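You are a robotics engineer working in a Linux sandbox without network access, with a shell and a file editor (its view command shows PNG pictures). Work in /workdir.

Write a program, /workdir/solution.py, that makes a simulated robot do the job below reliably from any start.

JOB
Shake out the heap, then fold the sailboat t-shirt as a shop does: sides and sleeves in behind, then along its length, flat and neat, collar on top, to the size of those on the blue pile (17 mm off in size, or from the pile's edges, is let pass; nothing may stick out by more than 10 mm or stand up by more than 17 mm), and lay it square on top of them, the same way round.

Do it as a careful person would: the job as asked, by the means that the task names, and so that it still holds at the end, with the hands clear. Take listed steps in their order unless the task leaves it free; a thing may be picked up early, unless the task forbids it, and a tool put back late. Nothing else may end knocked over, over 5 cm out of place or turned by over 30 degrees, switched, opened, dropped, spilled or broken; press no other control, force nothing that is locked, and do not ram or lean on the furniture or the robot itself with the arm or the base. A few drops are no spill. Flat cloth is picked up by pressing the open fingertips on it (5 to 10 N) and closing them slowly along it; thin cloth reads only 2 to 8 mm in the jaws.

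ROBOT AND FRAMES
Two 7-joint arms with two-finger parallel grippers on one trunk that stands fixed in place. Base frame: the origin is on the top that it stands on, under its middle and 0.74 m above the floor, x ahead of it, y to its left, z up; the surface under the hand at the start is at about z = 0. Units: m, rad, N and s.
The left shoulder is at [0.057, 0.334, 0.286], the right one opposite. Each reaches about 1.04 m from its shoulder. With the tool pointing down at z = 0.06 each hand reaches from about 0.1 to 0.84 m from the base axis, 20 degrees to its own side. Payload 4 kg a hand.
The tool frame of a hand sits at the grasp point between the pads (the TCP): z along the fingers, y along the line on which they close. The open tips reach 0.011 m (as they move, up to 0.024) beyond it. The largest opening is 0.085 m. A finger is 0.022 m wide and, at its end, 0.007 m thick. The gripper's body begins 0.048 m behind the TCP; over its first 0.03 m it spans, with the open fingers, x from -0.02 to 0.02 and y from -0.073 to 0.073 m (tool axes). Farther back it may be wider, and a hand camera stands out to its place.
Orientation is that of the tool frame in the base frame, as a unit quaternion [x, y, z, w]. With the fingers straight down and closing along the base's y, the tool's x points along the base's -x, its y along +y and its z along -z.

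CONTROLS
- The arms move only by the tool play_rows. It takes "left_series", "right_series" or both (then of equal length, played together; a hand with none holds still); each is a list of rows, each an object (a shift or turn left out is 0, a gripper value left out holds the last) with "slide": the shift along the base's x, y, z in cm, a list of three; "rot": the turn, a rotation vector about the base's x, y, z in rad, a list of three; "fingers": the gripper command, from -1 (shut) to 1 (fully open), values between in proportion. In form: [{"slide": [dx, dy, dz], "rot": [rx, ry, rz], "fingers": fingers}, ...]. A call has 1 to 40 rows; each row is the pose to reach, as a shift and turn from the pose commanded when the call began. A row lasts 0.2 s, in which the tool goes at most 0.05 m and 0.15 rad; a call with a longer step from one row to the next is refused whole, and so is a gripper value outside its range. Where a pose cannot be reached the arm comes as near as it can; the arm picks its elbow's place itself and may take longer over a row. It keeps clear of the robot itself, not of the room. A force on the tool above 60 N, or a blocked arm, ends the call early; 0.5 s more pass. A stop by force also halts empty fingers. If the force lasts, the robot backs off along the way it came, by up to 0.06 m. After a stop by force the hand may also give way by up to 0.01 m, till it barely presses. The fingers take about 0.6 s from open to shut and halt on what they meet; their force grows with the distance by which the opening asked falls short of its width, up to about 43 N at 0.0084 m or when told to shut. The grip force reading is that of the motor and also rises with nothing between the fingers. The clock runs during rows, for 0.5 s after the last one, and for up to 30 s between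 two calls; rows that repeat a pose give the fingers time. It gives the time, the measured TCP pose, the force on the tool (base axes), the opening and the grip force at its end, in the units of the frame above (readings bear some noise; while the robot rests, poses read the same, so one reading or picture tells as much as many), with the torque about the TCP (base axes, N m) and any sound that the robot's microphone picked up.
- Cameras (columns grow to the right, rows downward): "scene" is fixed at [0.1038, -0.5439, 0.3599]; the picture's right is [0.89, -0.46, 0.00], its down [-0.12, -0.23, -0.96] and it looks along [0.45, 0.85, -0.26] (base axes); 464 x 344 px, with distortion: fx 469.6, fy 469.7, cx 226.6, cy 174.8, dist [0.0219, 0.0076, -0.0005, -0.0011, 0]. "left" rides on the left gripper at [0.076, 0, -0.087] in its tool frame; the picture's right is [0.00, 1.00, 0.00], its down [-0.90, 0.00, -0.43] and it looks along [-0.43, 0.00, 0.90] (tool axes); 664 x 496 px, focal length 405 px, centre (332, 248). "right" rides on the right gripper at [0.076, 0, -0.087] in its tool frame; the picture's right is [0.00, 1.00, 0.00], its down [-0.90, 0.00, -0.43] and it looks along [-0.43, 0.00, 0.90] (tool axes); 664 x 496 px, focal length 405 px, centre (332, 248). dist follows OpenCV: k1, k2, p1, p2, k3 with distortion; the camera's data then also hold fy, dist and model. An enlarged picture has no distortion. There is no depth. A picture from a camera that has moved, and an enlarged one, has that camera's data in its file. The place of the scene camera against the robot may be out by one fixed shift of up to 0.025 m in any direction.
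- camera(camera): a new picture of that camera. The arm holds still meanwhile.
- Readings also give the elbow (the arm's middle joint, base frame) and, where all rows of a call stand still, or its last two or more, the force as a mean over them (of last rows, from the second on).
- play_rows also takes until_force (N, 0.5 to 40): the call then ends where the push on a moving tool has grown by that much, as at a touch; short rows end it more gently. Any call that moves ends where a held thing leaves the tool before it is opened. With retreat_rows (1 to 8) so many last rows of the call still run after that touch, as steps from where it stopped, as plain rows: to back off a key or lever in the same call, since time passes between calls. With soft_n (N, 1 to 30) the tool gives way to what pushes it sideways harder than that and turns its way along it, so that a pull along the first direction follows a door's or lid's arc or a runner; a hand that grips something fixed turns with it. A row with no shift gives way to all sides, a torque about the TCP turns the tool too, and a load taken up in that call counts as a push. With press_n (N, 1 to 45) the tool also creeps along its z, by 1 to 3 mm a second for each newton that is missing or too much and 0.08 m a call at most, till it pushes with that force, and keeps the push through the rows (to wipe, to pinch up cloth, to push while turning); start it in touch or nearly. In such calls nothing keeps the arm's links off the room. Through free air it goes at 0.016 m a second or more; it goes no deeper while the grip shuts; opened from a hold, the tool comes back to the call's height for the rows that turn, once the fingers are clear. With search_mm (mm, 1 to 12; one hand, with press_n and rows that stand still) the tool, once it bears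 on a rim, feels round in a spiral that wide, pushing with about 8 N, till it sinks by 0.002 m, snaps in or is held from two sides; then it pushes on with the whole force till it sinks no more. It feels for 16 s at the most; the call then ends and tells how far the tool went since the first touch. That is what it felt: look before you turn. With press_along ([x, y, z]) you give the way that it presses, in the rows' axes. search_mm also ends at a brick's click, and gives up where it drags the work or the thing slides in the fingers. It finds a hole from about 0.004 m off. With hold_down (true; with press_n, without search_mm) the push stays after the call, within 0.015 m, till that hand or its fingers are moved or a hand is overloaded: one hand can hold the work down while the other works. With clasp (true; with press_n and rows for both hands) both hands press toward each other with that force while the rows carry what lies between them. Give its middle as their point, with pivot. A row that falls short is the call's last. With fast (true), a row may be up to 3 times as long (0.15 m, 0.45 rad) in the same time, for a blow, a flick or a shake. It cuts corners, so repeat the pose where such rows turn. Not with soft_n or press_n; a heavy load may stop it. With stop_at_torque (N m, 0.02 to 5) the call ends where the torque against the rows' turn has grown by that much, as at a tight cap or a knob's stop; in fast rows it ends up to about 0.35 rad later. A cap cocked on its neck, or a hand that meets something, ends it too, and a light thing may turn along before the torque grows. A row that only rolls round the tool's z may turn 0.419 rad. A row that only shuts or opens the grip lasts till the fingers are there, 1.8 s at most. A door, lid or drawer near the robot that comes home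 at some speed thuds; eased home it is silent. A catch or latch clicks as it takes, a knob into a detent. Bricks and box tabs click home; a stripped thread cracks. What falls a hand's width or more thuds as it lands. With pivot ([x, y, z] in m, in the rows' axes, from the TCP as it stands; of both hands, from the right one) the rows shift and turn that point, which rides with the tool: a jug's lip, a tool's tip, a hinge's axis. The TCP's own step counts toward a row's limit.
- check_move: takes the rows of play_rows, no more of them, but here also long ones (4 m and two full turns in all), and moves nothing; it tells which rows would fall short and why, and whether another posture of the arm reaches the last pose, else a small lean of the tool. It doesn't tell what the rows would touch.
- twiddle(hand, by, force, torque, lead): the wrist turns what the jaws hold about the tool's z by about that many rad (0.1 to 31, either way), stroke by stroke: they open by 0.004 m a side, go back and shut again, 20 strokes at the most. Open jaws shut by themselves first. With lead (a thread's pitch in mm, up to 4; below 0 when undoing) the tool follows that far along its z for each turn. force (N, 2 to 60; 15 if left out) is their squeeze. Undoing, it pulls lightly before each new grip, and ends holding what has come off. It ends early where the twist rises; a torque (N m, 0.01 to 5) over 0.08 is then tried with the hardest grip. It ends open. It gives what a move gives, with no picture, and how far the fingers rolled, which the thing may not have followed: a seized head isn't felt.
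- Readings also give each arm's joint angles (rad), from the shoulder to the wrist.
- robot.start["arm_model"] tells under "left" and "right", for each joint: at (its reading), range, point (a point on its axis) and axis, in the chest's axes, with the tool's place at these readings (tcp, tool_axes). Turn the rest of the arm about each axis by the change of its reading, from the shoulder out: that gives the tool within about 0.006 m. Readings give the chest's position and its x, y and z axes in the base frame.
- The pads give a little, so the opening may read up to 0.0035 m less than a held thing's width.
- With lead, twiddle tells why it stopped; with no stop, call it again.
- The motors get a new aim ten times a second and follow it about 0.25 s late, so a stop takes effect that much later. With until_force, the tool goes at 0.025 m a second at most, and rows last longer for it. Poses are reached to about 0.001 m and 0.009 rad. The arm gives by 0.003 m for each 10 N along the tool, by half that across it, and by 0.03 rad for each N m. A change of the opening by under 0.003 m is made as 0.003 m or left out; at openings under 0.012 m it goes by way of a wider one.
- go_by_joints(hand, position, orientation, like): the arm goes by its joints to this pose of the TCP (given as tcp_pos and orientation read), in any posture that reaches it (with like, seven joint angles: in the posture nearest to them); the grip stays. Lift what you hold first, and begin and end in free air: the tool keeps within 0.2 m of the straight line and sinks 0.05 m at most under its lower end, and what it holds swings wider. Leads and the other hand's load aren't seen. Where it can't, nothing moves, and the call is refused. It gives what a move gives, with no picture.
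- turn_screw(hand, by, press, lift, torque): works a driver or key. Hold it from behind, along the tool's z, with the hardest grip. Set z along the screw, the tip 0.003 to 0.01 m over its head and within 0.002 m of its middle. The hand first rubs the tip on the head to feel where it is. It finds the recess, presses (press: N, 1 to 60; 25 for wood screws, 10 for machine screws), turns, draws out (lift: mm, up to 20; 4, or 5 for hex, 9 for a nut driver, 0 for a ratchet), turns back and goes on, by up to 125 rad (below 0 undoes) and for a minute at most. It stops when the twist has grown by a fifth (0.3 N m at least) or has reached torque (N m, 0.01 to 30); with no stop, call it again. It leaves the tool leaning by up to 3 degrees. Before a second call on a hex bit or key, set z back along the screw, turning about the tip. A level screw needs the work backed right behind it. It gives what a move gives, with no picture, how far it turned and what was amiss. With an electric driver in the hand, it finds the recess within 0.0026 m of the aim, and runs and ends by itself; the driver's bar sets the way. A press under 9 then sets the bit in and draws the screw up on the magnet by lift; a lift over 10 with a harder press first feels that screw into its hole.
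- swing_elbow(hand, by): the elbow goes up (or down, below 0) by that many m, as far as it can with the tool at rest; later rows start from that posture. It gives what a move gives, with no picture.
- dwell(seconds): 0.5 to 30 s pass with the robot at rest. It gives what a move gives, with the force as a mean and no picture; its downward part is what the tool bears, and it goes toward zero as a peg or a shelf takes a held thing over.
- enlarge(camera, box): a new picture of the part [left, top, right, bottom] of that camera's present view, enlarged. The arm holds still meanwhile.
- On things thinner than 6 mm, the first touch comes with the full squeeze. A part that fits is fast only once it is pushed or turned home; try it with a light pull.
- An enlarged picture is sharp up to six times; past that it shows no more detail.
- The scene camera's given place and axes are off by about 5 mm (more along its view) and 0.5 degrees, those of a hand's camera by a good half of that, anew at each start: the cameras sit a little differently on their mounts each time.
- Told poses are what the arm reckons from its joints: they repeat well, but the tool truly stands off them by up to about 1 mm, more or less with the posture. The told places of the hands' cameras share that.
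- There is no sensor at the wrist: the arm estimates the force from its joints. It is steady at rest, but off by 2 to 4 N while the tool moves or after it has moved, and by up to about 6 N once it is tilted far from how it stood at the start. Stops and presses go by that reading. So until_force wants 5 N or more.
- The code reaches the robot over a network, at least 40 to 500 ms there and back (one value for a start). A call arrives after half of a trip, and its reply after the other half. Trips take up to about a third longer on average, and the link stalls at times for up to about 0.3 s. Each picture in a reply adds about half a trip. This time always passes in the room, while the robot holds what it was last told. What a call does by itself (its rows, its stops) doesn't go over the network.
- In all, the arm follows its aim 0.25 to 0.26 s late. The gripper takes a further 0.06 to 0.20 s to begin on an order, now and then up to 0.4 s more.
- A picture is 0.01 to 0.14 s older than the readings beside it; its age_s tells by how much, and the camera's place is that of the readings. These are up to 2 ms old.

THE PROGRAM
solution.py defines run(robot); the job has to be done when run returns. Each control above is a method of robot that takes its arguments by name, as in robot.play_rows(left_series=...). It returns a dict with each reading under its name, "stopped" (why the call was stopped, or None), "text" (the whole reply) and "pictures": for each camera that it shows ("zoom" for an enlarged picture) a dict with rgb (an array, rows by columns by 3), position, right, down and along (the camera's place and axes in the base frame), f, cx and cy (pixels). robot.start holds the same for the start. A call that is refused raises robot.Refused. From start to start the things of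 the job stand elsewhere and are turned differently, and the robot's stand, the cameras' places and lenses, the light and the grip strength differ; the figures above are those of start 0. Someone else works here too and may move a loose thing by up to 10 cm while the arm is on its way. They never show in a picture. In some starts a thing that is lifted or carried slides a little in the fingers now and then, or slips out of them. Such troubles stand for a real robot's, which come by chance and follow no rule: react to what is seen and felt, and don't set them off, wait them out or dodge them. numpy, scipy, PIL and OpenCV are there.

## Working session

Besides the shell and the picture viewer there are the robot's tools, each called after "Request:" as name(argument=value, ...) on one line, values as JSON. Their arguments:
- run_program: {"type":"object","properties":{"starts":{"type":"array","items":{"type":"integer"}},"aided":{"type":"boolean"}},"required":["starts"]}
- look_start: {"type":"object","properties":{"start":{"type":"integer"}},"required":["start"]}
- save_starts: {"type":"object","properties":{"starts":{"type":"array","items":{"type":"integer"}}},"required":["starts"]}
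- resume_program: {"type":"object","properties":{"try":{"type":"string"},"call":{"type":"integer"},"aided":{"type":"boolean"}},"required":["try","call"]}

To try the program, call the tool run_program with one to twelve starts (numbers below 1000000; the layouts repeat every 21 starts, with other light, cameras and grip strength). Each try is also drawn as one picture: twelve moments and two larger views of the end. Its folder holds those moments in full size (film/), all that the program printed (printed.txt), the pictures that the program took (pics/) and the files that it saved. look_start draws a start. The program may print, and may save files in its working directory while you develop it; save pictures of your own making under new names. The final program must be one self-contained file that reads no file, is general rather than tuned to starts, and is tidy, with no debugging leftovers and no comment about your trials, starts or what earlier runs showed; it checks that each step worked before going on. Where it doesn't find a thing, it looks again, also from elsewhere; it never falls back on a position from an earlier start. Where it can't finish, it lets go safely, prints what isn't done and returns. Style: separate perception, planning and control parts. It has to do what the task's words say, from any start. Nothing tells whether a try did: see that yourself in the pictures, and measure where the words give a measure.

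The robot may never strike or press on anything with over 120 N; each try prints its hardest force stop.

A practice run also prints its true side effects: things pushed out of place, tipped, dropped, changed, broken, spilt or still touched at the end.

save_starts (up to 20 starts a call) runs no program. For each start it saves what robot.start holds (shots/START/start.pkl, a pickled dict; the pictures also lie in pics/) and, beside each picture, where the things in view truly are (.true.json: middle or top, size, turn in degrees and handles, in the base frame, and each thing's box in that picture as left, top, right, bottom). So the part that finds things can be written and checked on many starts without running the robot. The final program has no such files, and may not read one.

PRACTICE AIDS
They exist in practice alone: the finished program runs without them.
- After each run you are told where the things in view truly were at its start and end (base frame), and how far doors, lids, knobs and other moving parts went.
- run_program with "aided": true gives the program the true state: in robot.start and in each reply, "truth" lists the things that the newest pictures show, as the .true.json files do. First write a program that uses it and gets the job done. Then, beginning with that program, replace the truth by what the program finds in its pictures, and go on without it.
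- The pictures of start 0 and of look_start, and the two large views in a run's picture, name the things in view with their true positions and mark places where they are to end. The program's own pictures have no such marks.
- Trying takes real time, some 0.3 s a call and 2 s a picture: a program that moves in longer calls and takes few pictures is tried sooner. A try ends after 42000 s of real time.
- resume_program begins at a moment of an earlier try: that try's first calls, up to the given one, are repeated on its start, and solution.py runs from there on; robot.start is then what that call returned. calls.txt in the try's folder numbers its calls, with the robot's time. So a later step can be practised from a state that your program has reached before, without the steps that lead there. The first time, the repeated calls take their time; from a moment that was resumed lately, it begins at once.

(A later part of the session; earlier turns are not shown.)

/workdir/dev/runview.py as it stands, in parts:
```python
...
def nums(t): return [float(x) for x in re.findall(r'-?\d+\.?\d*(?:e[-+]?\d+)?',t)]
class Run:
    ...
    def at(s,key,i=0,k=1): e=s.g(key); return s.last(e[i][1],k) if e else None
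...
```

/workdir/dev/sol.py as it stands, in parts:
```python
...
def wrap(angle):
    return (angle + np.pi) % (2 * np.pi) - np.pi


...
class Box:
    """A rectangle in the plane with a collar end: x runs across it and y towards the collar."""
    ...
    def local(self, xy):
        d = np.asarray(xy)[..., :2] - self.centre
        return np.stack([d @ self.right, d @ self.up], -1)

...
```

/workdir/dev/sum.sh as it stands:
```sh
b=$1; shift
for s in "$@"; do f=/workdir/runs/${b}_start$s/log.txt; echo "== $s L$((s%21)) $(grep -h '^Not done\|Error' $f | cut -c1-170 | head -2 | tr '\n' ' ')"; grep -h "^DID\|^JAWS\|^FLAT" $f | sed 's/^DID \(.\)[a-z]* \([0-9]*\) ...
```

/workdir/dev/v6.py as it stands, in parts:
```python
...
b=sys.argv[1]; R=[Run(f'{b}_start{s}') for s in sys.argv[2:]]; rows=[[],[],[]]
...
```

Request:
run_program(starts=[400,404,405,419,426,418,409,402,406,411,416,410])

```text
start 400: the program ran to its end; ended at 395 s after 206 calls; force stops 0; side effects: none; picture: runs/022_start400/film.png
truly, at the start (base frame, m): sailboat t-shirt middle [0.372, -0.062, 0.032], its own corners (two of the hem, then the upper outer ends) [[0.451, -0.067, 0.001], [0.378, -0.066, 0.001], [0.335, 0.042, 0.001], [0.417, -0.145, 0.001]], the middle of its top edge [0.292, -0.029, 0.005], 21% lying open; folded t-shirt middle [0.321, 0.262, 0.031], turned -176.0 degrees; folded t-shirt middle [0.328, 0.25, 0.01], turned -179.0 degrees
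truly, at the end (base frame, m): sailboat t-shirt middle [0.314, 0.261, 0.055], its own corners (two of the hem, then the upper outer ends) [[0.34, 0.195, 0.05], [0.302, 0.184, 0.047], [0.231, 0.244, 0.049], [0.365, 0.216, 0.055]], the middle of its top edge [0.301, 0.139, 0.032], 29% lying open; folded t-shirt middle [0.321, 0.262, 0.031], turned -176.0 degrees; folded t-shirt middle [0.328, 0.249, 0.01], turned -179.0 degrees

start 404: the program ran to its end; ended at 587 s after 360 calls; force stops 0; side effects: none; picture: runs/022_start404/film.png
truly, at the start (base frame, m): sailboat t-shirt middle [0.294, -0.326, 0.032], its own corners (two of the hem, then the upper outer ends) [[0.344, -0.388, 0.001], [0.295, -0.334, 0.001], [0.346, -0.228, 0.001], [0.264, -0.415, 0.001]], the middle of its top edge [0.264, -0.245, 0.005], 21% lying open; folded t-shirt middle [0.256, -0.073, 0.031], turned 130.0 degrees; folded t-shirt middle [0.247, -0.078, 0.01], turned 128.0 degrees
truly, at the end (base frame, m): sailboat t-shirt middle [0.278, -0.057, 0.055], its own corners (two of the hem, then the upper outer ends) [[0.241, -0.118, 0.061], [0.236, -0.059, 0.056], [0.178, 0.006, 0.03], [0.276, -0.122, 0.051]], the middle of its top edge [0.208, -0.146, 0.034], 28% lying open; folded t-shirt middle [0.28, -0.053, 0.031], turned 139.0 degrees; folded t-shirt middle [0.251, -0.032, 0.01], turned 133.0 degrees

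start 405: the program ran to its end; ended at 939 s after 474 calls; force stops 1, the hardest at 60 N; side effects: none; picture: runs/022_start405/film.png
truly, at the start (base frame, m): sailboat t-shirt middle [0.361, -0.025, 0.032], its own corners (two of the hem, then the upper outer ends) [[0.441, -0.026, 0.001], [0.368, -0.029, 0.001], [0.319, 0.077, 0.001], [0.411, -0.106, 0.001]], the middle of its top edge [0.279, 0.003, 0.005], 20% lying open; folded t-shirt middle [0.257, 0.268, 0.031], turned 177.0 degrees; folded t-shirt middle [0.257, 0.258, 0.01], turned 174.0 degrees
truly, at the end (base frame, m): sailboat t-shirt middle [0.333, -0.14, 0.008], its own corners (two of the hem, then the upper outer ends) [[0.162, -0.289, 0.002], [0.132, -0.062, 0.005], [0.373, 0.096, 0.007], [0.469, -0.259, 0.023]], the middle of its top edge [0.514, -0.116, 0.002], 79% lying open

start 419: the program ran to its end; ended at 554 s after 296 calls; force stops 0; side effects: none; picture: runs/022_start419/film.png
truly, at the start (base frame, m): sailboat t-shirt middle [0.343, -0.383, 0.032], its own corners (two of the hem, then the upper outer ends) [[0.406, -0.43, 0.001], [0.345, -0.39, 0.001], [0.368, -0.275, 0.001], [0.336, -0.477, 0.001]], the middle of its top edge [0.293, -0.312, 0.005], 20% lying open; folded t-shirt middle [0.368, -0.031, 0.031], turned 144.0 degrees; folded t-shirt middle [0.368, -0.047, 0.01], turned 141.0 degrees
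truly, at the end (base frame, m): sailboat t-shirt middle [0.377, -0.014, 0.056], its own corners (two of the hem, then the upper outer ends) [[0.375, -0.092, 0.052], [0.314, -0.063, 0.053], [0.327, -0.017, 0.059], [0.404, -0.025, 0.059]], the middle of its top edge [0.323, -0.117, 0.043], 28% lying open; folded t-shirt middle [0.37, -0.025, 0.031], turned 147.0 degrees; folded t-shirt middle [0.365, -0.037, 0.01], turned 146.0 degrees

start 426: the program ran to its end; ended at 1135 s after 514 calls; force stops 0; side effects: none; picture: runs/022_start426/film.png
truly, at the start (base frame, m): sailboat t-shirt middle [0.361, -0.025, 0.032], its own corners (two of the hem, then the upper outer ends) [[0.441, -0.026, 0.001], [0.368, -0.029, 0.001], [0.319, 0.077, 0.001], [0.411, -0.106, 0.001]], the middle of its top edge [0.279, 0.003, 0.005], 20% lying open; folded t-shirt middle [0.257, 0.268, 0.031], turned 177.0 degrees; folded t-shirt middle [0.257, 0.258, 0.01], turned 174.0 degrees
truly, at the end (base frame, m): sailboat t-shirt middle [0.381, -0.095, 0.011], its own corners (two of the hem, then the upper outer ends) [[0.462, -0.279, 0.017], [0.435, -0.314, 0.008], [0.364, -0.011, 0.027], [0.394, -0.003, 0.02]], the middle of its top edge [0.311, 0.089, 0.002], 45% lying open

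start 418: the program ran to its end; ended at 335 s after 183 calls; force stops 0; side effects: none; picture: runs/022_start418/film.png
truly, at the start (base frame, m): sailboat t-shirt middle [0.478, 0.224, 0.032], its own corners (two of the hem, then the upper outer ends) [[0.535, 0.278, 0.001], [0.485, 0.226, 0.001], [0.376, 0.268, 0.001], [0.569, 0.2, 0.001]], the middle of its top edge [0.399, 0.188, 0.005], 21% lying open; folded t-shirt middle [0.21, 0.199, 0.031], turned -144.0 degrees; folded t-shirt middle [0.214, 0.19, 0.01], turned -147.0 degrees
truly, at the end (base frame, m): sailboat t-shirt middle [0.205, 0.203, 0.056], its own corners (two of the hem, then the upper outer ends) [[0.274, 0.146, 0.051], [0.243, 0.116, 0.052], [0.143, 0.164, 0.057], [0.254, 0.223, 0.051]], the middle of its top edge [0.269, 0.106, 0.043], 27% lying open; folded t-shirt middle [0.209, 0.199, 0.031], turned -144.0 degrees; folded t-shirt middle [0.214, 0.19, 0.01], turned -147.0 degrees

start 409: the program ran to its end; ended at 530 s after 361 calls; force stops 0; side effects: none; picture: runs/022_start409/film.png
truly, at the start (base frame, m): sailboat t-shirt middle [0.381, -0.313, 0.032], its own corners (two of the hem, then the upper outer ends) [[0.445, -0.36, 0.001], [0.384, -0.32, 0.001], [0.406, -0.205, 0.001], [0.375, -0.407, 0.001]], the middle of its top edge [0.331, -0.242, 0.005], 20% lying open; folded t-shirt middle [0.535, -0.015, 0.031], turned 131.0 degrees; folded t-shirt middle [0.528, -0.022, 0.01], turned 128.0 degrees
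truly, at the end (base frame, m): sailboat t-shirt middle [0.559, -0.001, 0.055], its own corners (two of the hem, then the upper outer ends) [[0.521, -0.074, 0.05], [0.501, -0.059, 0.052], [0.511, 0.016, 0.057], [0.606, -0.05, 0.055]], the middle of its top edge [0.457, -0.068, 0.043], 28% lying open; folded t-shirt middle [0.552, -0.015, 0.031], turned 131.0 degrees; folded t-shirt middle [0.544, -0.02, 0.01], turned 129.0 degrees

start 402: the program ran to its end; ended at 357 s after 206 calls; force stops 0; side effects: none; picture: runs/022_start402/film.png
truly, at the start (base frame, m): sailboat t-shirt middle [0.602, -0.077, 0.032], its own corners (two of the hem, then the upper outer ends) [[0.681, -0.073, 0.001], [0.609, -0.081, 0.001], [0.552, 0.021, 0.001], [0.657, -0.154, 0.001]], the middle of its top edge [0.518, -0.055, 0.005], 21% lying open; folded t-shirt middle [0.394, 0.252, 0.031], turned -166.0 degrees; folded t-shirt middle [0.406, 0.242, 0.01], turned -169.0 degrees
truly, at the end (base frame, m): sailboat t-shirt middle [0.462, -0.103, 0.006], its own corners (two of the hem, then the upper outer ends) [[0.656, -0.292, 0.008], [0.368, -0.322, 0.008], [0.291, -0.048, 0.001], [0.59, 0.021, 0.001]], the middle of its top edge [0.416, 0.083, 0.002], 89% lying open

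start 406: the program ran to its end; ended at 420 s after 234 calls; force stops 0; side effects: pressed on the robot itself with the arm or base; picture: runs/022_start406/film.png
truly, at the start (base frame, m): sailboat t-shirt middle [0.598, -0.029, 0.032], its own corners (two of the hem, then the upper outer ends) [[0.677, -0.038, 0.001], [0.605, -0.033, 0.001], [0.566, 0.077, 0.001], [0.64, -0.114, 0.001]], the middle of its top edge [0.52, 0.008, 0.005], 21% lying open; folded t-shirt middle [0.345, 0.228, 0.031], turned 158.0 degrees; folded t-shirt middle [0.35, 0.219, 0.01], turned 155.0 degrees
truly, at the end (base frame, m): sailboat t-shirt middle [0.543, -0.149, 0.011], its own corners (two of the hem, then the upper outer ends) [[0.5, -0.01, 0.014], [0.719, -0.198, 0.033], [0.616, -0.289, 0.01], [0.355, 0.012, 0.007]], the middle of its top edge [0.44, -0.233, 0.002], 51% lying open

start 411: the program ran to its end; ended at 590 s after 312 calls; force stops 0; side effects: none; picture: runs/022_start411/film.png
truly, at the start (base frame, m): sailboat t-shirt middle [0.646, -0.05, 0.032], its own corners (two of the hem, then the upper outer ends) [[0.725, -0.05, 0.001], [0.652, -0.054, 0.001], [0.601, 0.051, 0.001], [0.696, -0.13, 0.001]], the middle of its top edge [0.563, -0.023, 0.005], 21% lying open; folded t-shirt middle [0.521, 0.256, 0.031], turned -174.0 degrees; folded t-shirt middle [0.529, 0.244, 0.01], turned -177.0 degrees
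truly, at the end (base frame, m): sailboat t-shirt middle [0.494, -0.114, 0.005], its own corners (two of the hem, then the upper outer ends) [[0.584, -0.342, 0.002], [0.338, -0.323, 0.015], [0.388, 0.033, 0.016], [0.657, -0.042, 0.001]], the middle of its top edge [0.511, 0.074, 0.006], 85% lying open

start 416: the program ran to its end; ended at 721 s after 354 calls; force stops 0; side effects: none; picture: runs/022_start416/film.png
truly, at the start (base frame, m): sailboat t-shirt middle [0.275, -0.418, 0.032], its own corners (two of the hem, then the upper outer ends) [[0.276, -0.497, 0.001], [0.271, -0.424, 0.001], [0.375, -0.372, 0.001], [0.196, -0.47, 0.001]], the middle of its top edge [0.301, -0.335, 0.005], 21% lying open; folded t-shirt middle [0.571, -0.204, 0.031], turned 97.0 degrees; folded t-shirt middle [0.56, -0.213, 0.01], turned 94.0 degrees
truly, at the end (base frame, m): sailboat t-shirt middle [0.379, 0.139, 0.007], its own corners (two of the hem, then the upper outer ends) [[0.171, 0.178, 0.008], [0.318, 0.377, 0.005], [0.581, 0.231, 0.011], [0.356, -0.035, 0.008]], the middle of its top edge [0.516, 0.011, 0.002], 83% lying open; napkin holder middle [0.558, 0.57, 0.011], turned -90.0 degrees

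start 410: the program ran to its end; ended at 520 s after 267 calls; force stops 0; side effects: none; picture: runs/022_start410/film.png
truly, at the start (base frame, m): sailboat t-shirt middle [0.464, -0.034, 0.032], its own corners (two of the hem, then the upper outer ends) [[0.544, -0.034, 0.001], [0.471, -0.038, 0.001], [0.421, 0.067, 0.001], [0.515, -0.114, 0.001]], the middle of its top edge [0.382, -0.007, 0.005], 21% lying open; folded t-shirt middle [0.314, 0.26, 0.031], turned -173.0 degrees; folded t-shirt middle [0.324, 0.249, 0.01], turned -175.0 degrees
truly, at the end (base frame, m): sailboat t-shirt middle [0.31, 0.27, 0.054], its own corners (two of the hem, then the upper outer ends) [[0.345, 0.199, 0.052], [0.306, 0.206, 0.055], [0.301, 0.251, 0.065], [0.355, 0.257, 0.05]], the middle of its top edge [0.32, 0.149, 0.043], 30% lying open; folded t-shirt middle [0.314, 0.26, 0.031], turned -173.0 degrees; folded t-shirt middle [0.324, 0.249, 0.01], turned -175.0 degrees
```

```bash
cd /workdir; for s in 400 404 405 419 426 418 409 402 406 411 416 410; do bash dev/sum.sh 022 $s | sed 's/STACK [0-9]* /S/g; s/PACKET \[[^]]*\]/P/g; s/  */ /g' | cut -c1-420; grep -h '^SLID \|^Start\|^Back\|^TUCK\|^ENOUGH\|^done\|^MOVED' runs/022_start$s/log.txt | sed -E 's/([0-9]\.[0-9]{3})[0-9]+/\1/g' | cut -c1-110; done; cat dev/v11.py dev/v6.py
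```

```text
== 400 L1 
 4.3 4.3 T54 | 3.3 3.3 T80 | flat=T 4.0 2.3 T106 | 2.3 T128 | 2.3 2.3 T147 | 2.3 4.0 T167 | 7.3 6.9 T195 | 
P -0.023 0.182 0.203 S[ 0.008 -0.002 0.013 -0.01 ] 0.066 0.007 [] 
TUCK [0.21  0.028] 0.023
SLID -1 [0. 0.] 0.0 [0.071 0.072 0.066 0.072 0.073 0.079 0.082]
done 10:35:17
== 404 L5 
 6.1 6.7 T94 | 6.1 3.2 T120 | flat=T 30.1 2.6 F139 | 2.9 3.2 T162 | 4.5 T185 | T205 | 4.5 1.9 T225 | 2.9 3.5 T246 | 6.1 4.5 T275 | 7.7 3.5 T301 | 
P 0.008 0.208 0.238 S[ 0.029 -0.006 0.009 -0.009] 0.064 0.012 S[ 0.014 -0.001 0.005 -0.01 ] 0.076 0.013 [] S[ 0.01 0.001 0.004 -0.01 ] 0.069 0.011 [] S[ 0.009 0.001 0.006 -0.01 ] 0.067 0.007 [] 
TUCK [ 0.392 -0.07 ] 0.019
SLID -1 [-0.053 -0.002] -0.021 [0.085 0.087 0.088 0.084 0.08  0.085 0.083]
done 11:25:10
== 405 L6 Not done: the shirt would not lie flat. 
 8.6 3.5 T63 | 4.3 2.3 T87 | flat=T 2.3 2.7 T103 | T118 | 4.3 2.7 T136 | 5.5 3.1 T156 | 4.3 8.2 T187 | 3.1 9.4 T241 | 2.7 3.5 T268 | 3.1 2.7 T329 | 5.9 3.5 F369 | 4.3 3.9 T397 | 2.7 3.5 T418 | 3.9 3.1 T444 | flat=F 4.3 2.7 T472 | 
P 0.001 0.199 0.230 S[ 0.019 0.006 0. -0.002] 0.066 0.01 S[ 0.023 -0.002 0.005 -0.001] 0.065 0.008 
SLID -1 [-0.025 -0.005] -0.011 [0.078 0.083 0.084 0.087 0.089 0.092 0.095]
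Starting again: the shirt is on the pile, but it is not the size of the pile and it is not square on the pile.
Backing off: a move ended early (stopped in row 7 (right hand): the force on the tool passed its limit at 60 N
done 12:35:44
== 419 L20 
 4.9 7.3 T79 | 5.9 6.7 T101 | 3.2 3.5 T120 | 6.5 2.7 T139 | flat=T 5.9 3.2 T157 | 5.7 4.1 T178 | 2.4 3.2 T198 | 2.7 4.3 T219 | 8.1 8.1 T248 | 
P 0.015 0.192 0.234 S[-0.008 0.002 -0.005 -0.003] 0.069 0.013 [] S[-0.008 0.002 -0.005 -0.002] 0.068 0.008 [] 
SLID -1 [-0.056 -0.002] -0.002 [0.08  0.084 0.085 0.087 0.088 0.09  0.085]
done 11:08:02
== 426 L6 Not done: a side is not folded in. 
 7.9 6.1 T50 | 3.6 2.5 T77 | flat=T 2.5 0.0 F95 | 2.9 2.5 T123 | 6.5 5.8 T141 | 4.3 3.6 T162 | 6.8 7.6 T191 | 4.7 7.9 F376 | 10.8 8.6 T416 | 4.0 2.9 T435 | 6.5 3.6 T454 | flat=T 4.3 1.4 T473 | 6.1 4.7 T490 | 4.3 3.2 T506 | 
P 0.044 0.182 0.216 S[ 0.022 -0.017 0.005 0.003] 0.061 0.012 S[ 0.021 -0.005 -0.004 0.008] 0.064 0.011 S[ 0.021 -0.004 -0.004 0.008] 0.063 0.012 S[ 0.021 -0.005 -0.004 0.008] 0.065 0.009 
SLID 1 [0. 0.] 0.0 [0.086 0.089 0.091 0.093 0.091 0.092 0.088]
Starting again: the shirt is on the pile, but it is not square on the pile.
Backing off: a move fell short.
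SLID 1 [ 0.058 -0.001] -0.043 [0.088 0.096 0.097 0.095 0.093 0.091 0.084]
done 12:55:25
== 418 L19 
 5.5 4.7 T49 | 2.5 3.2 T69 | flat=T 2.5 2.5 T88 | 5.5 2.5 T109 | 2.7 3.2 T126 | 7.3 8.8 T156 | 
P 0.011 0.187 0.228 S[ 0.006 0.002 -0. -0.009] 0.074 0.009 [] S[ 0.005 0.002 0. -0.009] 0.073 0.008 [] 
SLID 1 [0. 0.] 0.0 [0.083 0.089 0.09  0.089 0.088 0.088 0.096]
done 10:26:48
== 409 L10 
 5.2 7.5 T75 | 4.3 5.2 T98 | flat=T 2.3 2.9 T115 | 2.9 6.4 T137 | 4.3 3.5 T154 | 7.2 6.1 T188 | 
P 0.005 0.193 0.226 S[ 0.013 -0.015 -0.003 -0.004] 0.068 0.014 [] S[ 0.009 -0.007 -0.006 0.001] 0.073 0.015 [] S[ 0.014 -0.017 -0.003 -0.003] 0.068 0.009 [] 
SLID 1 [0. 0.] 0.0 [0.09  0.095 0.096 0.096 0.096 0.096 0.095]
done 11:04:00
== 402 L3 
 5.6 7.6 T52 | 3.6 2.0 T76 | flat=T 2.8 2.8 T94 | T111 | 3.1 2.8 T128 | 5.6 8.1 T151 | 2.0 4.5 T179 | 5.6 3.1 T200 | flat=T 

SLID -1 [-0.055 -0.002] -0.012 [0.091 0.09  0.093 0.093 0.092 0.093 0.094]
Starting again: forced.
ENOUGH
done 10:39:19
== 406 L7 Not done: no free way for the arms was found. 
 6.1 6.8 T48 | 4.4 6.8 T70 | flat=T 2.5 6.1 T86 | 5.5 3.2 T103 | 2.5 2.9 T120 | 8.0 5.5 T143 | 2.5 2.9 T167 | 2.1 4.7 F226 | 

SLID -1 [-0.059 -0.001] 0.023 [0.084 0.085 0.085 0.086 0.086 0.084 0.079]
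Starting again: forced.
Backing off: a move fell short.
done 10:41:50
== 411 L12 
 5.5 7.7 T51 | 3.3 7.9 T71 | flat=T 2.4 2.9 T88 | 3.3 2.9 T104 | 4.4 5.3 T124 | 7.9 7.3 T151 | 3.5 5.9 T181 | 7.7 3.3 T204 | 5.3 3.5 T224 | 5.9 4.0 T245 | 2.4 3.5 T270 | flat=F 3.3 3.5 T289 | flat=F 3.3 3.5 T308 | flat=T 
P 0.122 0.183 0.212 S[-0.002 -0.009 -0.003 0.001] 0.071 0.008 [] 
SLID -1 [0. 0.] 0.0 [0.086 0.09  0.093 0.094 0.094 0.095 0.093]
Starting again: forced.
ENOUGH
done 12:03:49
== 416 L17 Not done: the shirt would not lie flat. 
 8.1 8.1 T69 | 3.2 6.0 T88 | flat=T 2.9 2.9 T106 | T121 | 3.2 2.9 T137 | 3.6 4.0 T161 | 0.0 7.2 F196 | 6.0 7.5 T218 | 3.2 6.0 T240 | 4.4 4.4 T261 | 5.6 5.2 T287 | flat=F 5.6 3.2 T310 | 3.2 2.9 T329 | flat=F 4.0 5.6 T352 | 
P 0.100 0.177 0.228 
SLID 1 [ 0.033 -0.001] 0.001 [0.086 0.088 0.089 0.09  0.089 0.091 0.095]
Starting again: forced.
done 12:16:35
== 410 L11 
 6.8 6.8 T49 | 3.6 6.0 T73 | flat=T 2.8 2.4 T91 | 3.6 2.8 T114 | 3.2 5.6 T139 | flat=T 2.8 2.8 T156 | T170 | 2.8 3.2 T194 | 4.0 3.6 T210 | 7.6 7.6 T239 | 
P 0.081 0.197 0.231 S[ 0.009 -0.003 0.003 -0.001] 0.07 0.01 [] S[ 0.009 -0.004 0.004 -0.001] 0.069 0.009 [] 
Starting again: forced.
SLID 1 [0.053 0.001] 0.005 [0.089 0.092 0.091 0.094 0.091 0.093 0.096]
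done 11:07:37
import sys
from runview import *
r=Run(sys.argv[1]); box=Box(r.body.centre,r.body.angle,0,0); res=0.0016;hx=0.28;hy=0.27
def draw(im,box,pl):
    v=[nums(t) for t in re.findall(r'array\(\[([^\]]*)\]',pl)]; P=lambda a:(int((a[0]+hx)/res),int((hy-a[1])/res))
    for p,c in zip(v,((0,0,255),(0,160,255),(0,255,0),(255,255,0))):
        q=box.local(np.array(p[:2])); d=box.local(box.centre+along(p[3]+np.pi/2))*0.018; cv2.line(im,P(q-d),P(q+d),c,2)
        cv2.line(im,P(q),P(q+box.local(box.centre+np.array(p[4:6]))*0.06),(255,255,255),1)
n=r.g('BODY')[0][1]; ims=[]
S=[x for x in r.g('SEEN') if x[1]>=n]
for s in S:
    im=pic(r.last(s[1])[0],box,hx,hy,res,0.006); P=[x for x in r.g('PLAN') if x[1]>s[1]]
    if P: draw(im,box,P[0][2])
    ims.append(label(im,s[1]))
cv2.imwrite('/workdir/view/a.png',grid(ims,4))
import sys
from runview import *
b=sys.argv[1]; R=[Run(f'{b}_start{s}') for s in sys.argv[2:]]; rows=[[],[],[]]
def planned(r,after,im,box,hx,hy,res):
    pl=[x for x in r.g('PLAN') if x[1]>=after][0][2]; v=[nums(t) for t in re.findall(r'array\(\[([^\]]*)\]',pl)]
    for p,c in zip((v[0],v[2]),((0,0,255),(0,255,0))):
        q=box.local(np.array(p[:2])); P=lambda a:(int((a[0]+hx)/res),int((hy-a[1])/res))
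        d=box.local(box.centre+along(p[3]+np.pi/2))*0.024; cv2.line(im,P(q-d),P(q+d),c,1); cv2.circle(im,P(q+d),3,c,1); cv2.circle(im,P(q-d),3,c,1)
    return [x for x in r.g('JAWS') if x[1]>=after][0][2][5:]
for r in R:
    res=0.0011; box=Box(r.body.at(0,0.0),r.body.angle,0,0); e=r.g('STRIP')[0]
    im=pic(r.at('STRIP')[0],box,0.13,0.25,res,0.008); t=planned(r,e[1],im,box,0.13,0.25,res); rows[0].append(label(im,f'{r.start} {t}'))
    rows[1].append(mark(pic(r.at('PACKET')[0],Box(r.body.at(0,-0.165),r.body.angle+np.pi,0,0),0.13,0.15,res,0.016),0.13,0.15,res,0.0945,-0.1145,0.1145))
    if r.g('STACK'):
        p=nums([x for x in r.g('PILE') if x[1]<r.g('STACK')[0][1]][-1][2]); pile=Box(p[1:3],p[3],0,0)
        rows[2].append(mark(pic(r.at('STACK',-1,2)[0],pile,0.13,0.15,res,0.059),0.13,0.15,res,0.0945,-0.1145,0.1145))
    else: rows[2].append(rows[1][-1]*0)
cv2.imwrite('/workdir/view/a.png',np.vstack([np.hstack(x) for x in rows]))
```

```bash
cd /workdir/dev; cat runview.py; ./py v6.py 022 400 404 405 426 419 418
```

```text
import re,sys,glob,os,numpy as np,cv2
from sol import *
from stereo import warp,truepile,heights,show
from top import loadpic
def nums(t): return [float(x) for x in re.findall(r'-?\d+\.?\d*(?:e[-+]?\d+)?',t)]
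class Run:
    def __init__(s,name):
        s.name=name; s.dir=f'/workdir/runs/{name}'; s.L=open(s.dir+'/log.txt').read().split('\n'); s.start=int(name.split('start')[-1])
        s.zoom={}; fs=sorted(glob.glob(s.dir+'/pics/*zoom.png'),key=lambda f:int(os.path.basename(f).split('_')[0])); ns=[int(l.split()[0][1:]) for l in s.L if l.startswith('#') and ' enlarge ' in l]
        s.zoom=dict(zip(ns,fs)); s.ev=[]; n=0
        for l in s.L:
            if l.startswith('#'): n=int(l.split()[0][1:])
            elif l and l.split()[0].isupper(): s.ev.append((l.split()[0],n,l))
        g=lambda k:[e for e in s.ev if e[0]==k]; s.g=g
        if g('SITE'): v=nums(g('SITE')[0][2]); s.site=Box(v[:2],v[2],0.32,0.44)
        if g('BODY'): b=nums(g('BODY')[0][2]); s.body=Box(s.site.at(b[0],b[1]),s.site.angle+b[2],b[3],b[4])
        s.pile=truepile(s.start)
    def last(s,n,k=1): return [s.zoom[m] for m in sorted(s.zoom) if m<=n][-k:]
    def at(s,key,i=0,k=1): e=s.g(key); return s.last(e[i][1],k) if e else None
def pic(f,box,hx,hy,res=0.001,z=0.006):
    W,H=int(2*hx/res),int(2*hy/res)
    if f is None: return np.zeros((H,W,3),'u1')
    p=loadpic(f); im=warp(p,p['rgb'],box,hx,hy,res,z)[:,:,::-1].astype('f4'); return np.clip(im*125/np.median(im[im.sum(2)>0]),0,255).astype('u1').copy()
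def mark(im,hx,hy,res,x,y0,y1,col=(255,255,255)):
    P=lambda a,b:(int(round((a+hx)/res)),int(round((hy-b)/res))); cv2.rectangle(im,P(-x,y1),P(x,y0),col,1); return im
def label(im,t): cv2.putText(im,str(t),(3,14),0,0.5,(0,255,255),1); return im
def grid(ims,n):
    ims=ims+[np.zeros_like(ims[0])]*(-len(ims)%n); return np.vstack([np.hstack(ims[i:i+n]) for i in range(0,len(ims),n)])
def view_of(r,f):
    if not hasattr(r,'wood'):
        fs=sorted(glob.glob(r.dir+'/pics/*.png'),key=lambda f:int(os.path.basename(f).split('_')[0])); fs=[f for f in fs if int(os.path.basename(f).split('_')[0])>0]
        r.wood={h:View(loadpic([f for f in fs if h in os.path.basename(f)][0])).wood_colour() for h in HANDS}
        r.hand=dict(zip(r.zoom.values(),[re.search("'camera': '(\\w+)",l).group(1) for l in r.L if l.startswith('#') and ' enlarge ' in l]))
    return View(loadpic(f)).balance(r.wood[r.hand[f]])
def pile_at(r,n):
    p=nums([x for x in r.g('PILE') if x[1]<=n][-1][2]); return Box(p[1:3],*p[3:7])
def cloth_at(r,n,z):
    import tables
    return Cloth(view_of(r,r.last(n)[0]),tables.load(r.start%21),pile_at(r,n),z)
if __name__=='__main__':
    b,what=sys.argv[1:3]; R=[Run(f'{b}_start{s}') for s in sys.argv[3:]]; ims=[]
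    for r in R:
        if what=='flat' and r.g('BODY'): ims.append(label(pic(r.at('BODY')[0],r.body,0.26,0.25,0.0015),r.start))
        if what=='strip' and r.g('STRIP'): ims.append(label(mark(pic(r.at('STRIP')[0],r.body,0.14,0.25,0.001,0.01),0.14,0.25,0.001,0.0945,-0.22,0.22),r.start))
        if what=='packet' and r.g('PACKET'): ims.append(label(mark(pic(r.at('PACKET')[0],Box(r.body.at(0,0.107),r.body.angle,0,0),0.14,0.15,0.0008,0.014),0.14,0.15,0.0008,0.0945,-0.1145,0.1145),r.start))
        if what in('final','first') and r.g('STACK'): ims.append(label(mark(pic(r.at('STACK',-1 if what=='final' else 0,2)[0],r.pile,0.14,0.16,0.0008,0.056),0.14,0.16,0.0008,0.0945,-0.1145,0.1145),r.start))
    cv2.imwrite('/workdir/view/a.png',grid(ims,{'strip':6}.get(what,5 if len(ims) in(5,9,10) else 4)))
```

View /workdir/view/a.png

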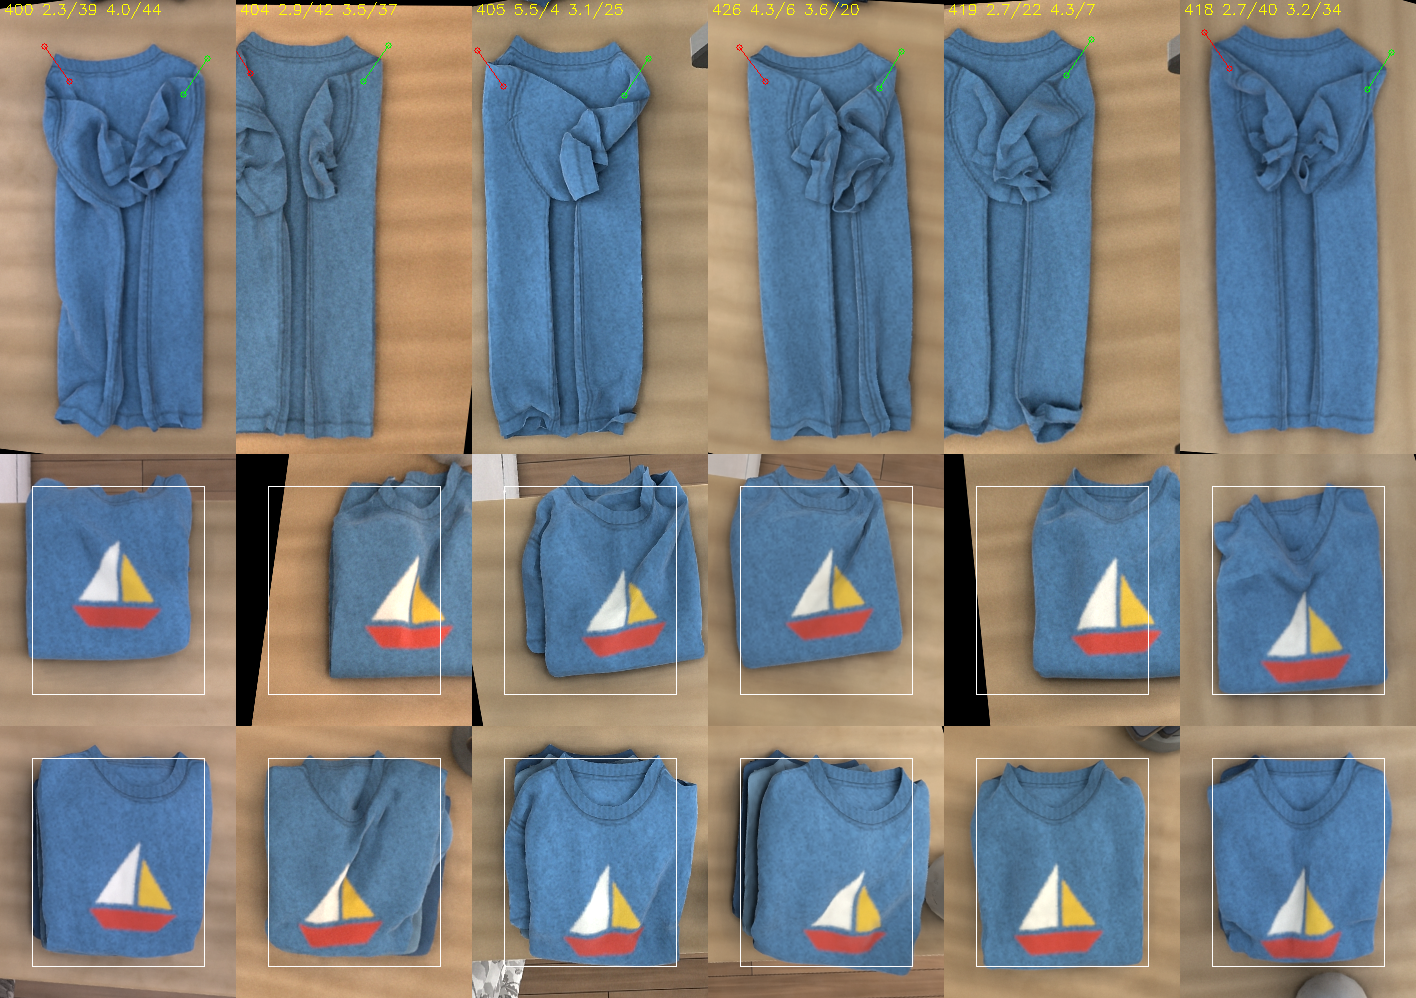

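```bash
cd /workdir/dev; cat > t42.py <<'EOF'
import sys
from runview import *
np.set_printoptions(precision=3,suppress=True,linewidth=200)
for name in sys.argv[1:]:
    r=Run(name); e=r.g('STRIP')[0]; n=e[1]; v=nums(e[2]); body=r.body
    for s in r.g('SLID')[:1]: w=nums(s[2]); body=Box(body.at(w[1],w[2]),body.angle+w[3],0,0)
    strip=Box(body.at(v[0],v[1]),body.angle+v[2],v[3],v[4]); pl=[x for x in r.g('PLAN') if x[1]>=n][0]; P=[np.array(nums(t)) for t in re.findall(r'array\(\[([^\]]*)\]',pl[2])]
    print(name,'strip',np.array(v[:5]),'db',pl[2].split()[2],re.findall(r'float64\(([^)]*)',pl[2]))
    for p in P: print('   ',strip.local(p),round(wrap(2*(p[3]-strip.angle))/2,2),strip.local(strip.centre+p[4:6]))
    end=[x for x in r.g('DID') if x[1]>=pl[1]][0][1]
    for l in r.L:
        if l.startswith('#') and pl[1]<int(l.split()[0][1:])<=end and 'play_rows' in l:
            o=[f"{h}{strip.local(np.array(nums(t)))} z{nums(t)[2]} w{w}" for h,t,w in re.findall(r' ([lr]):\[([^\]]*)\] w=(\S+)',l)]
            print('  ',l.split()[2],*o,l.split('!!')[1][:80] if '!!' in l and 'press' not in l else '')
EOF
./py t42.py 022_start405 022_start426 022_start419
```

```text
022_start405 strip [ 0.    -0.005  0.032  0.186  0.443] db 0.0 ['0.45', '0.26']
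    [-0.081  0.186] -0.97 [-0.273 -0.066]
    [-0.066 -0.255] 0.97 [-0.042  0.448]
    [0.08  0.173] 0.97 [0.057 0.083]
    [ 0.067 -0.243] -0.97 [ 0.134 -0.252]
   n=2 l[-0.088  0.184] z0.028 w0.0511 r[0.082 0.175] z0.028 w0.0511 
   n=9 l[-0.079  0.17 ] z0.028 w0.0164 r[0.075 0.164] z0.028 w0.0187 
   n=2 l[-0.074  0.164] z0.028 w0.0055 r[0.069 0.156] z0.029 w0.0031 
   n=24 l[-0.067 -0.246] z0.034 w0.0051 r[ 0.068 -0.251] z0.032 w0.0027 
   n=5 l[-0.074 -0.241] z0.089 w0.0285 r[ 0.066 -0.248] z0.088 w0.0277 
022_start426 strip [ 0.007 -0.014  0.053  0.172  0.435] db 0.0 ['0.46', '0.39']
    [-0.078  0.198] -0.97 [-0.211 -0.024]
    [-0.062 -0.275] 0.97 [0.168 0.433]
    [0.073 0.183] 0.97 [0.056 0.082]
    [ 0.06  -0.261] -0.97 [ 0.04  -0.204]
   n=2 l[-0.082  0.196] z0.028 w0.0511 r[0.075 0.184] z0.027 w0.0511 
   n=9 l[-0.073  0.183] z0.027 w0.0187 r[0.068 0.174] z0.027 w0.0176 
   n=2 l[-0.068  0.176] z0.028 w0.0043 r[0.061 0.166] z0.028 w0.0036 
   n=24 l[-0.058 -0.265] z0.033 w0.0040 r[ 0.059 -0.268] z0.032 w0.0036 
   n=5 l[-0.059 -0.261] z0.089 w0.0281 r[ 0.056 -0.267] z0.087 w0.0284 
022_start419 strip [-0.003 -0.007 -0.007  0.19   0.454] db 0.0 ['0.44', '0.52']
    [-0.091  0.195] -0.97 [-0.211 -0.023]
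    [-0.073 -0.256] 0.97 [-0.154  0.436]
    [0.076 0.197] 0.97 [0.057 0.082]
    [ 0.064 -0.258] -0.97 [0.482 0.3  ]
   n=2 l[-0.095  0.195] z0.029 w0.0513 r[0.077 0.198] z0.028 w0.0513 
   n=9 l[-0.084  0.182] z0.027 w0.0167 r[0.069 0.188] z0.026 w0.0197 
   n=2 l[-0.08   0.175] z0.028 w0.0027 r[0.063 0.181] z0.027 w0.0043 
   n=24 l[-0.078 -0.235] z0.044 w0.0024 r[ 0.075 -0.241] z0.04 w0.0041 
   n=1 l[-0.077 -0.246] z0.036 w0.0024 r[ 0.076 -0.25 ] z0.035 w0.0041 
   n=5 l[-0.087 -0.242] z0.09 w0.0275 r[ 0.089 -0.241] z0.085 w0.0284 
```

```bash
cd /workdir/dev; ./py v6.py 022 409 410 411 416 && cp ../view/a.png ../view/b.png; ./py - <<'EOF'
import cv2
im=cv2.imread('/workdir/view/b.png'); cv2.imwrite('/workdir/view/b.png',cv2.resize(im,None,fx=0.8,fy=0.8,interpolation=cv2.INTER_AREA))
EOF
```

```text
(no output)
```

View /workdir/view/b.png

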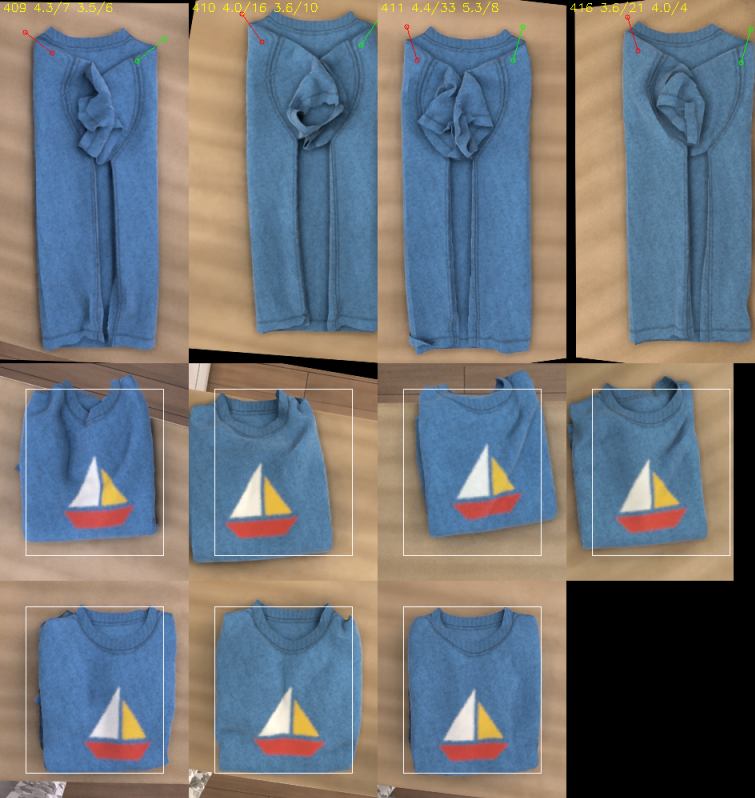

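```bash
cd /workdir; ls; cp -r src src_v8; wc -l src/*.py; cat solution.py; cat dev/variants.py | head -80
```

```text
dev
pics
runs
shots
solution.py
src
src_v1
src_v2
src_v3
src_v4
src_v5
src_v6
src_v7
start0
view
   148 src/a_base.py
   438 src/b_perception.py
   281 src/c_space.py
   447 src/d_plan.py
   303 src/e_control.py
   355 src/f_job.py
  1972 total
import sys,traceback; sys.path[:0]=['/workdir/dev']
import exp12
def run(robot):
    try: exp12.run(robot)
    except Exception: print(traceback.format_exc(),flush=True)
import numpy as np
class Enough(Exception): pass
V={400:dict(),            # L1
   404:dict(),            # L5
   405:dict(),            # L6
   419:dict(pinch=1),     # L20
   426:dict(pinch=1),     # L6
   418:dict(),409:dict(), # L19 L10
   402:dict(slide=0.07,DRAW=4.5,redo='strip'),   # L3
   406:dict(slide=0.07,pinch=1,redo='strip'),    # L7
   411:dict(redo='stack'),                       # L12
   416:dict(redo='packet',slide=0.05,DRAW=10.0), # L17
   410:dict(redo='half')}                        # L11
def patch(sol,X,v):
    if v.get('slide'): sol.slide_distance=lambda *a:v['slide']
    if v.get('pinch'):
        def slides(body,side,distance):
            for skews in sol.itertools.product((0.0,0.6,-0.6),repeat=2):
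                grips=[sol.Grip(sol.on_shirt(body,side*x,y),sol.rotated(side*body.right,skew)) for x,y,skew in zip((0.056,0.064),(0.03,0.36),skews)]
                shift=np.r_[side*distance*body.right,0.006,0,0,0]
                yield sol.Step(grips,[np.array([g.pose,g.pose+shift]) for g in grips],0.036,0.015,drawback=np.abs(skews).sum())
        sol.slides=slides
    redo=v.get('redo'); done=[]
    def once(name,lie):
        keep=getattr(X,name)
        def f(job,*a):
            o=keep(job,*a)
            if not done: done.append(1); raise sol.Misfolded('forced',lie(job,o,*a))
            return o
        setattr(X,name,f)
    if redo=='strip': once('fold_sides',lambda job,st,b:sol.Lie(st.corners(0.04),st.right))
    if redo=='half': once('fold_side',lambda job,o,b,side,*a:sol.Lie(sol.flat_area(b),side*b.right))
    if redo=='packet': once('fold_length',lambda job,p,st:sol.Lie(p.corners(0.04),st.up))
    if redo=='stack': once('stack',lambda job,o,p:sol.Lie(job.space.pile.corners(0.05),-job.space.pile.up,job.space.pile.height+0.005))
    if redo in('strip','packet','stack'):
        keep=X.spread
        def spread(job,lie):
            o=keep(job,lie)
            if done: raise Enough
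            return o
        X.spread=spread
```

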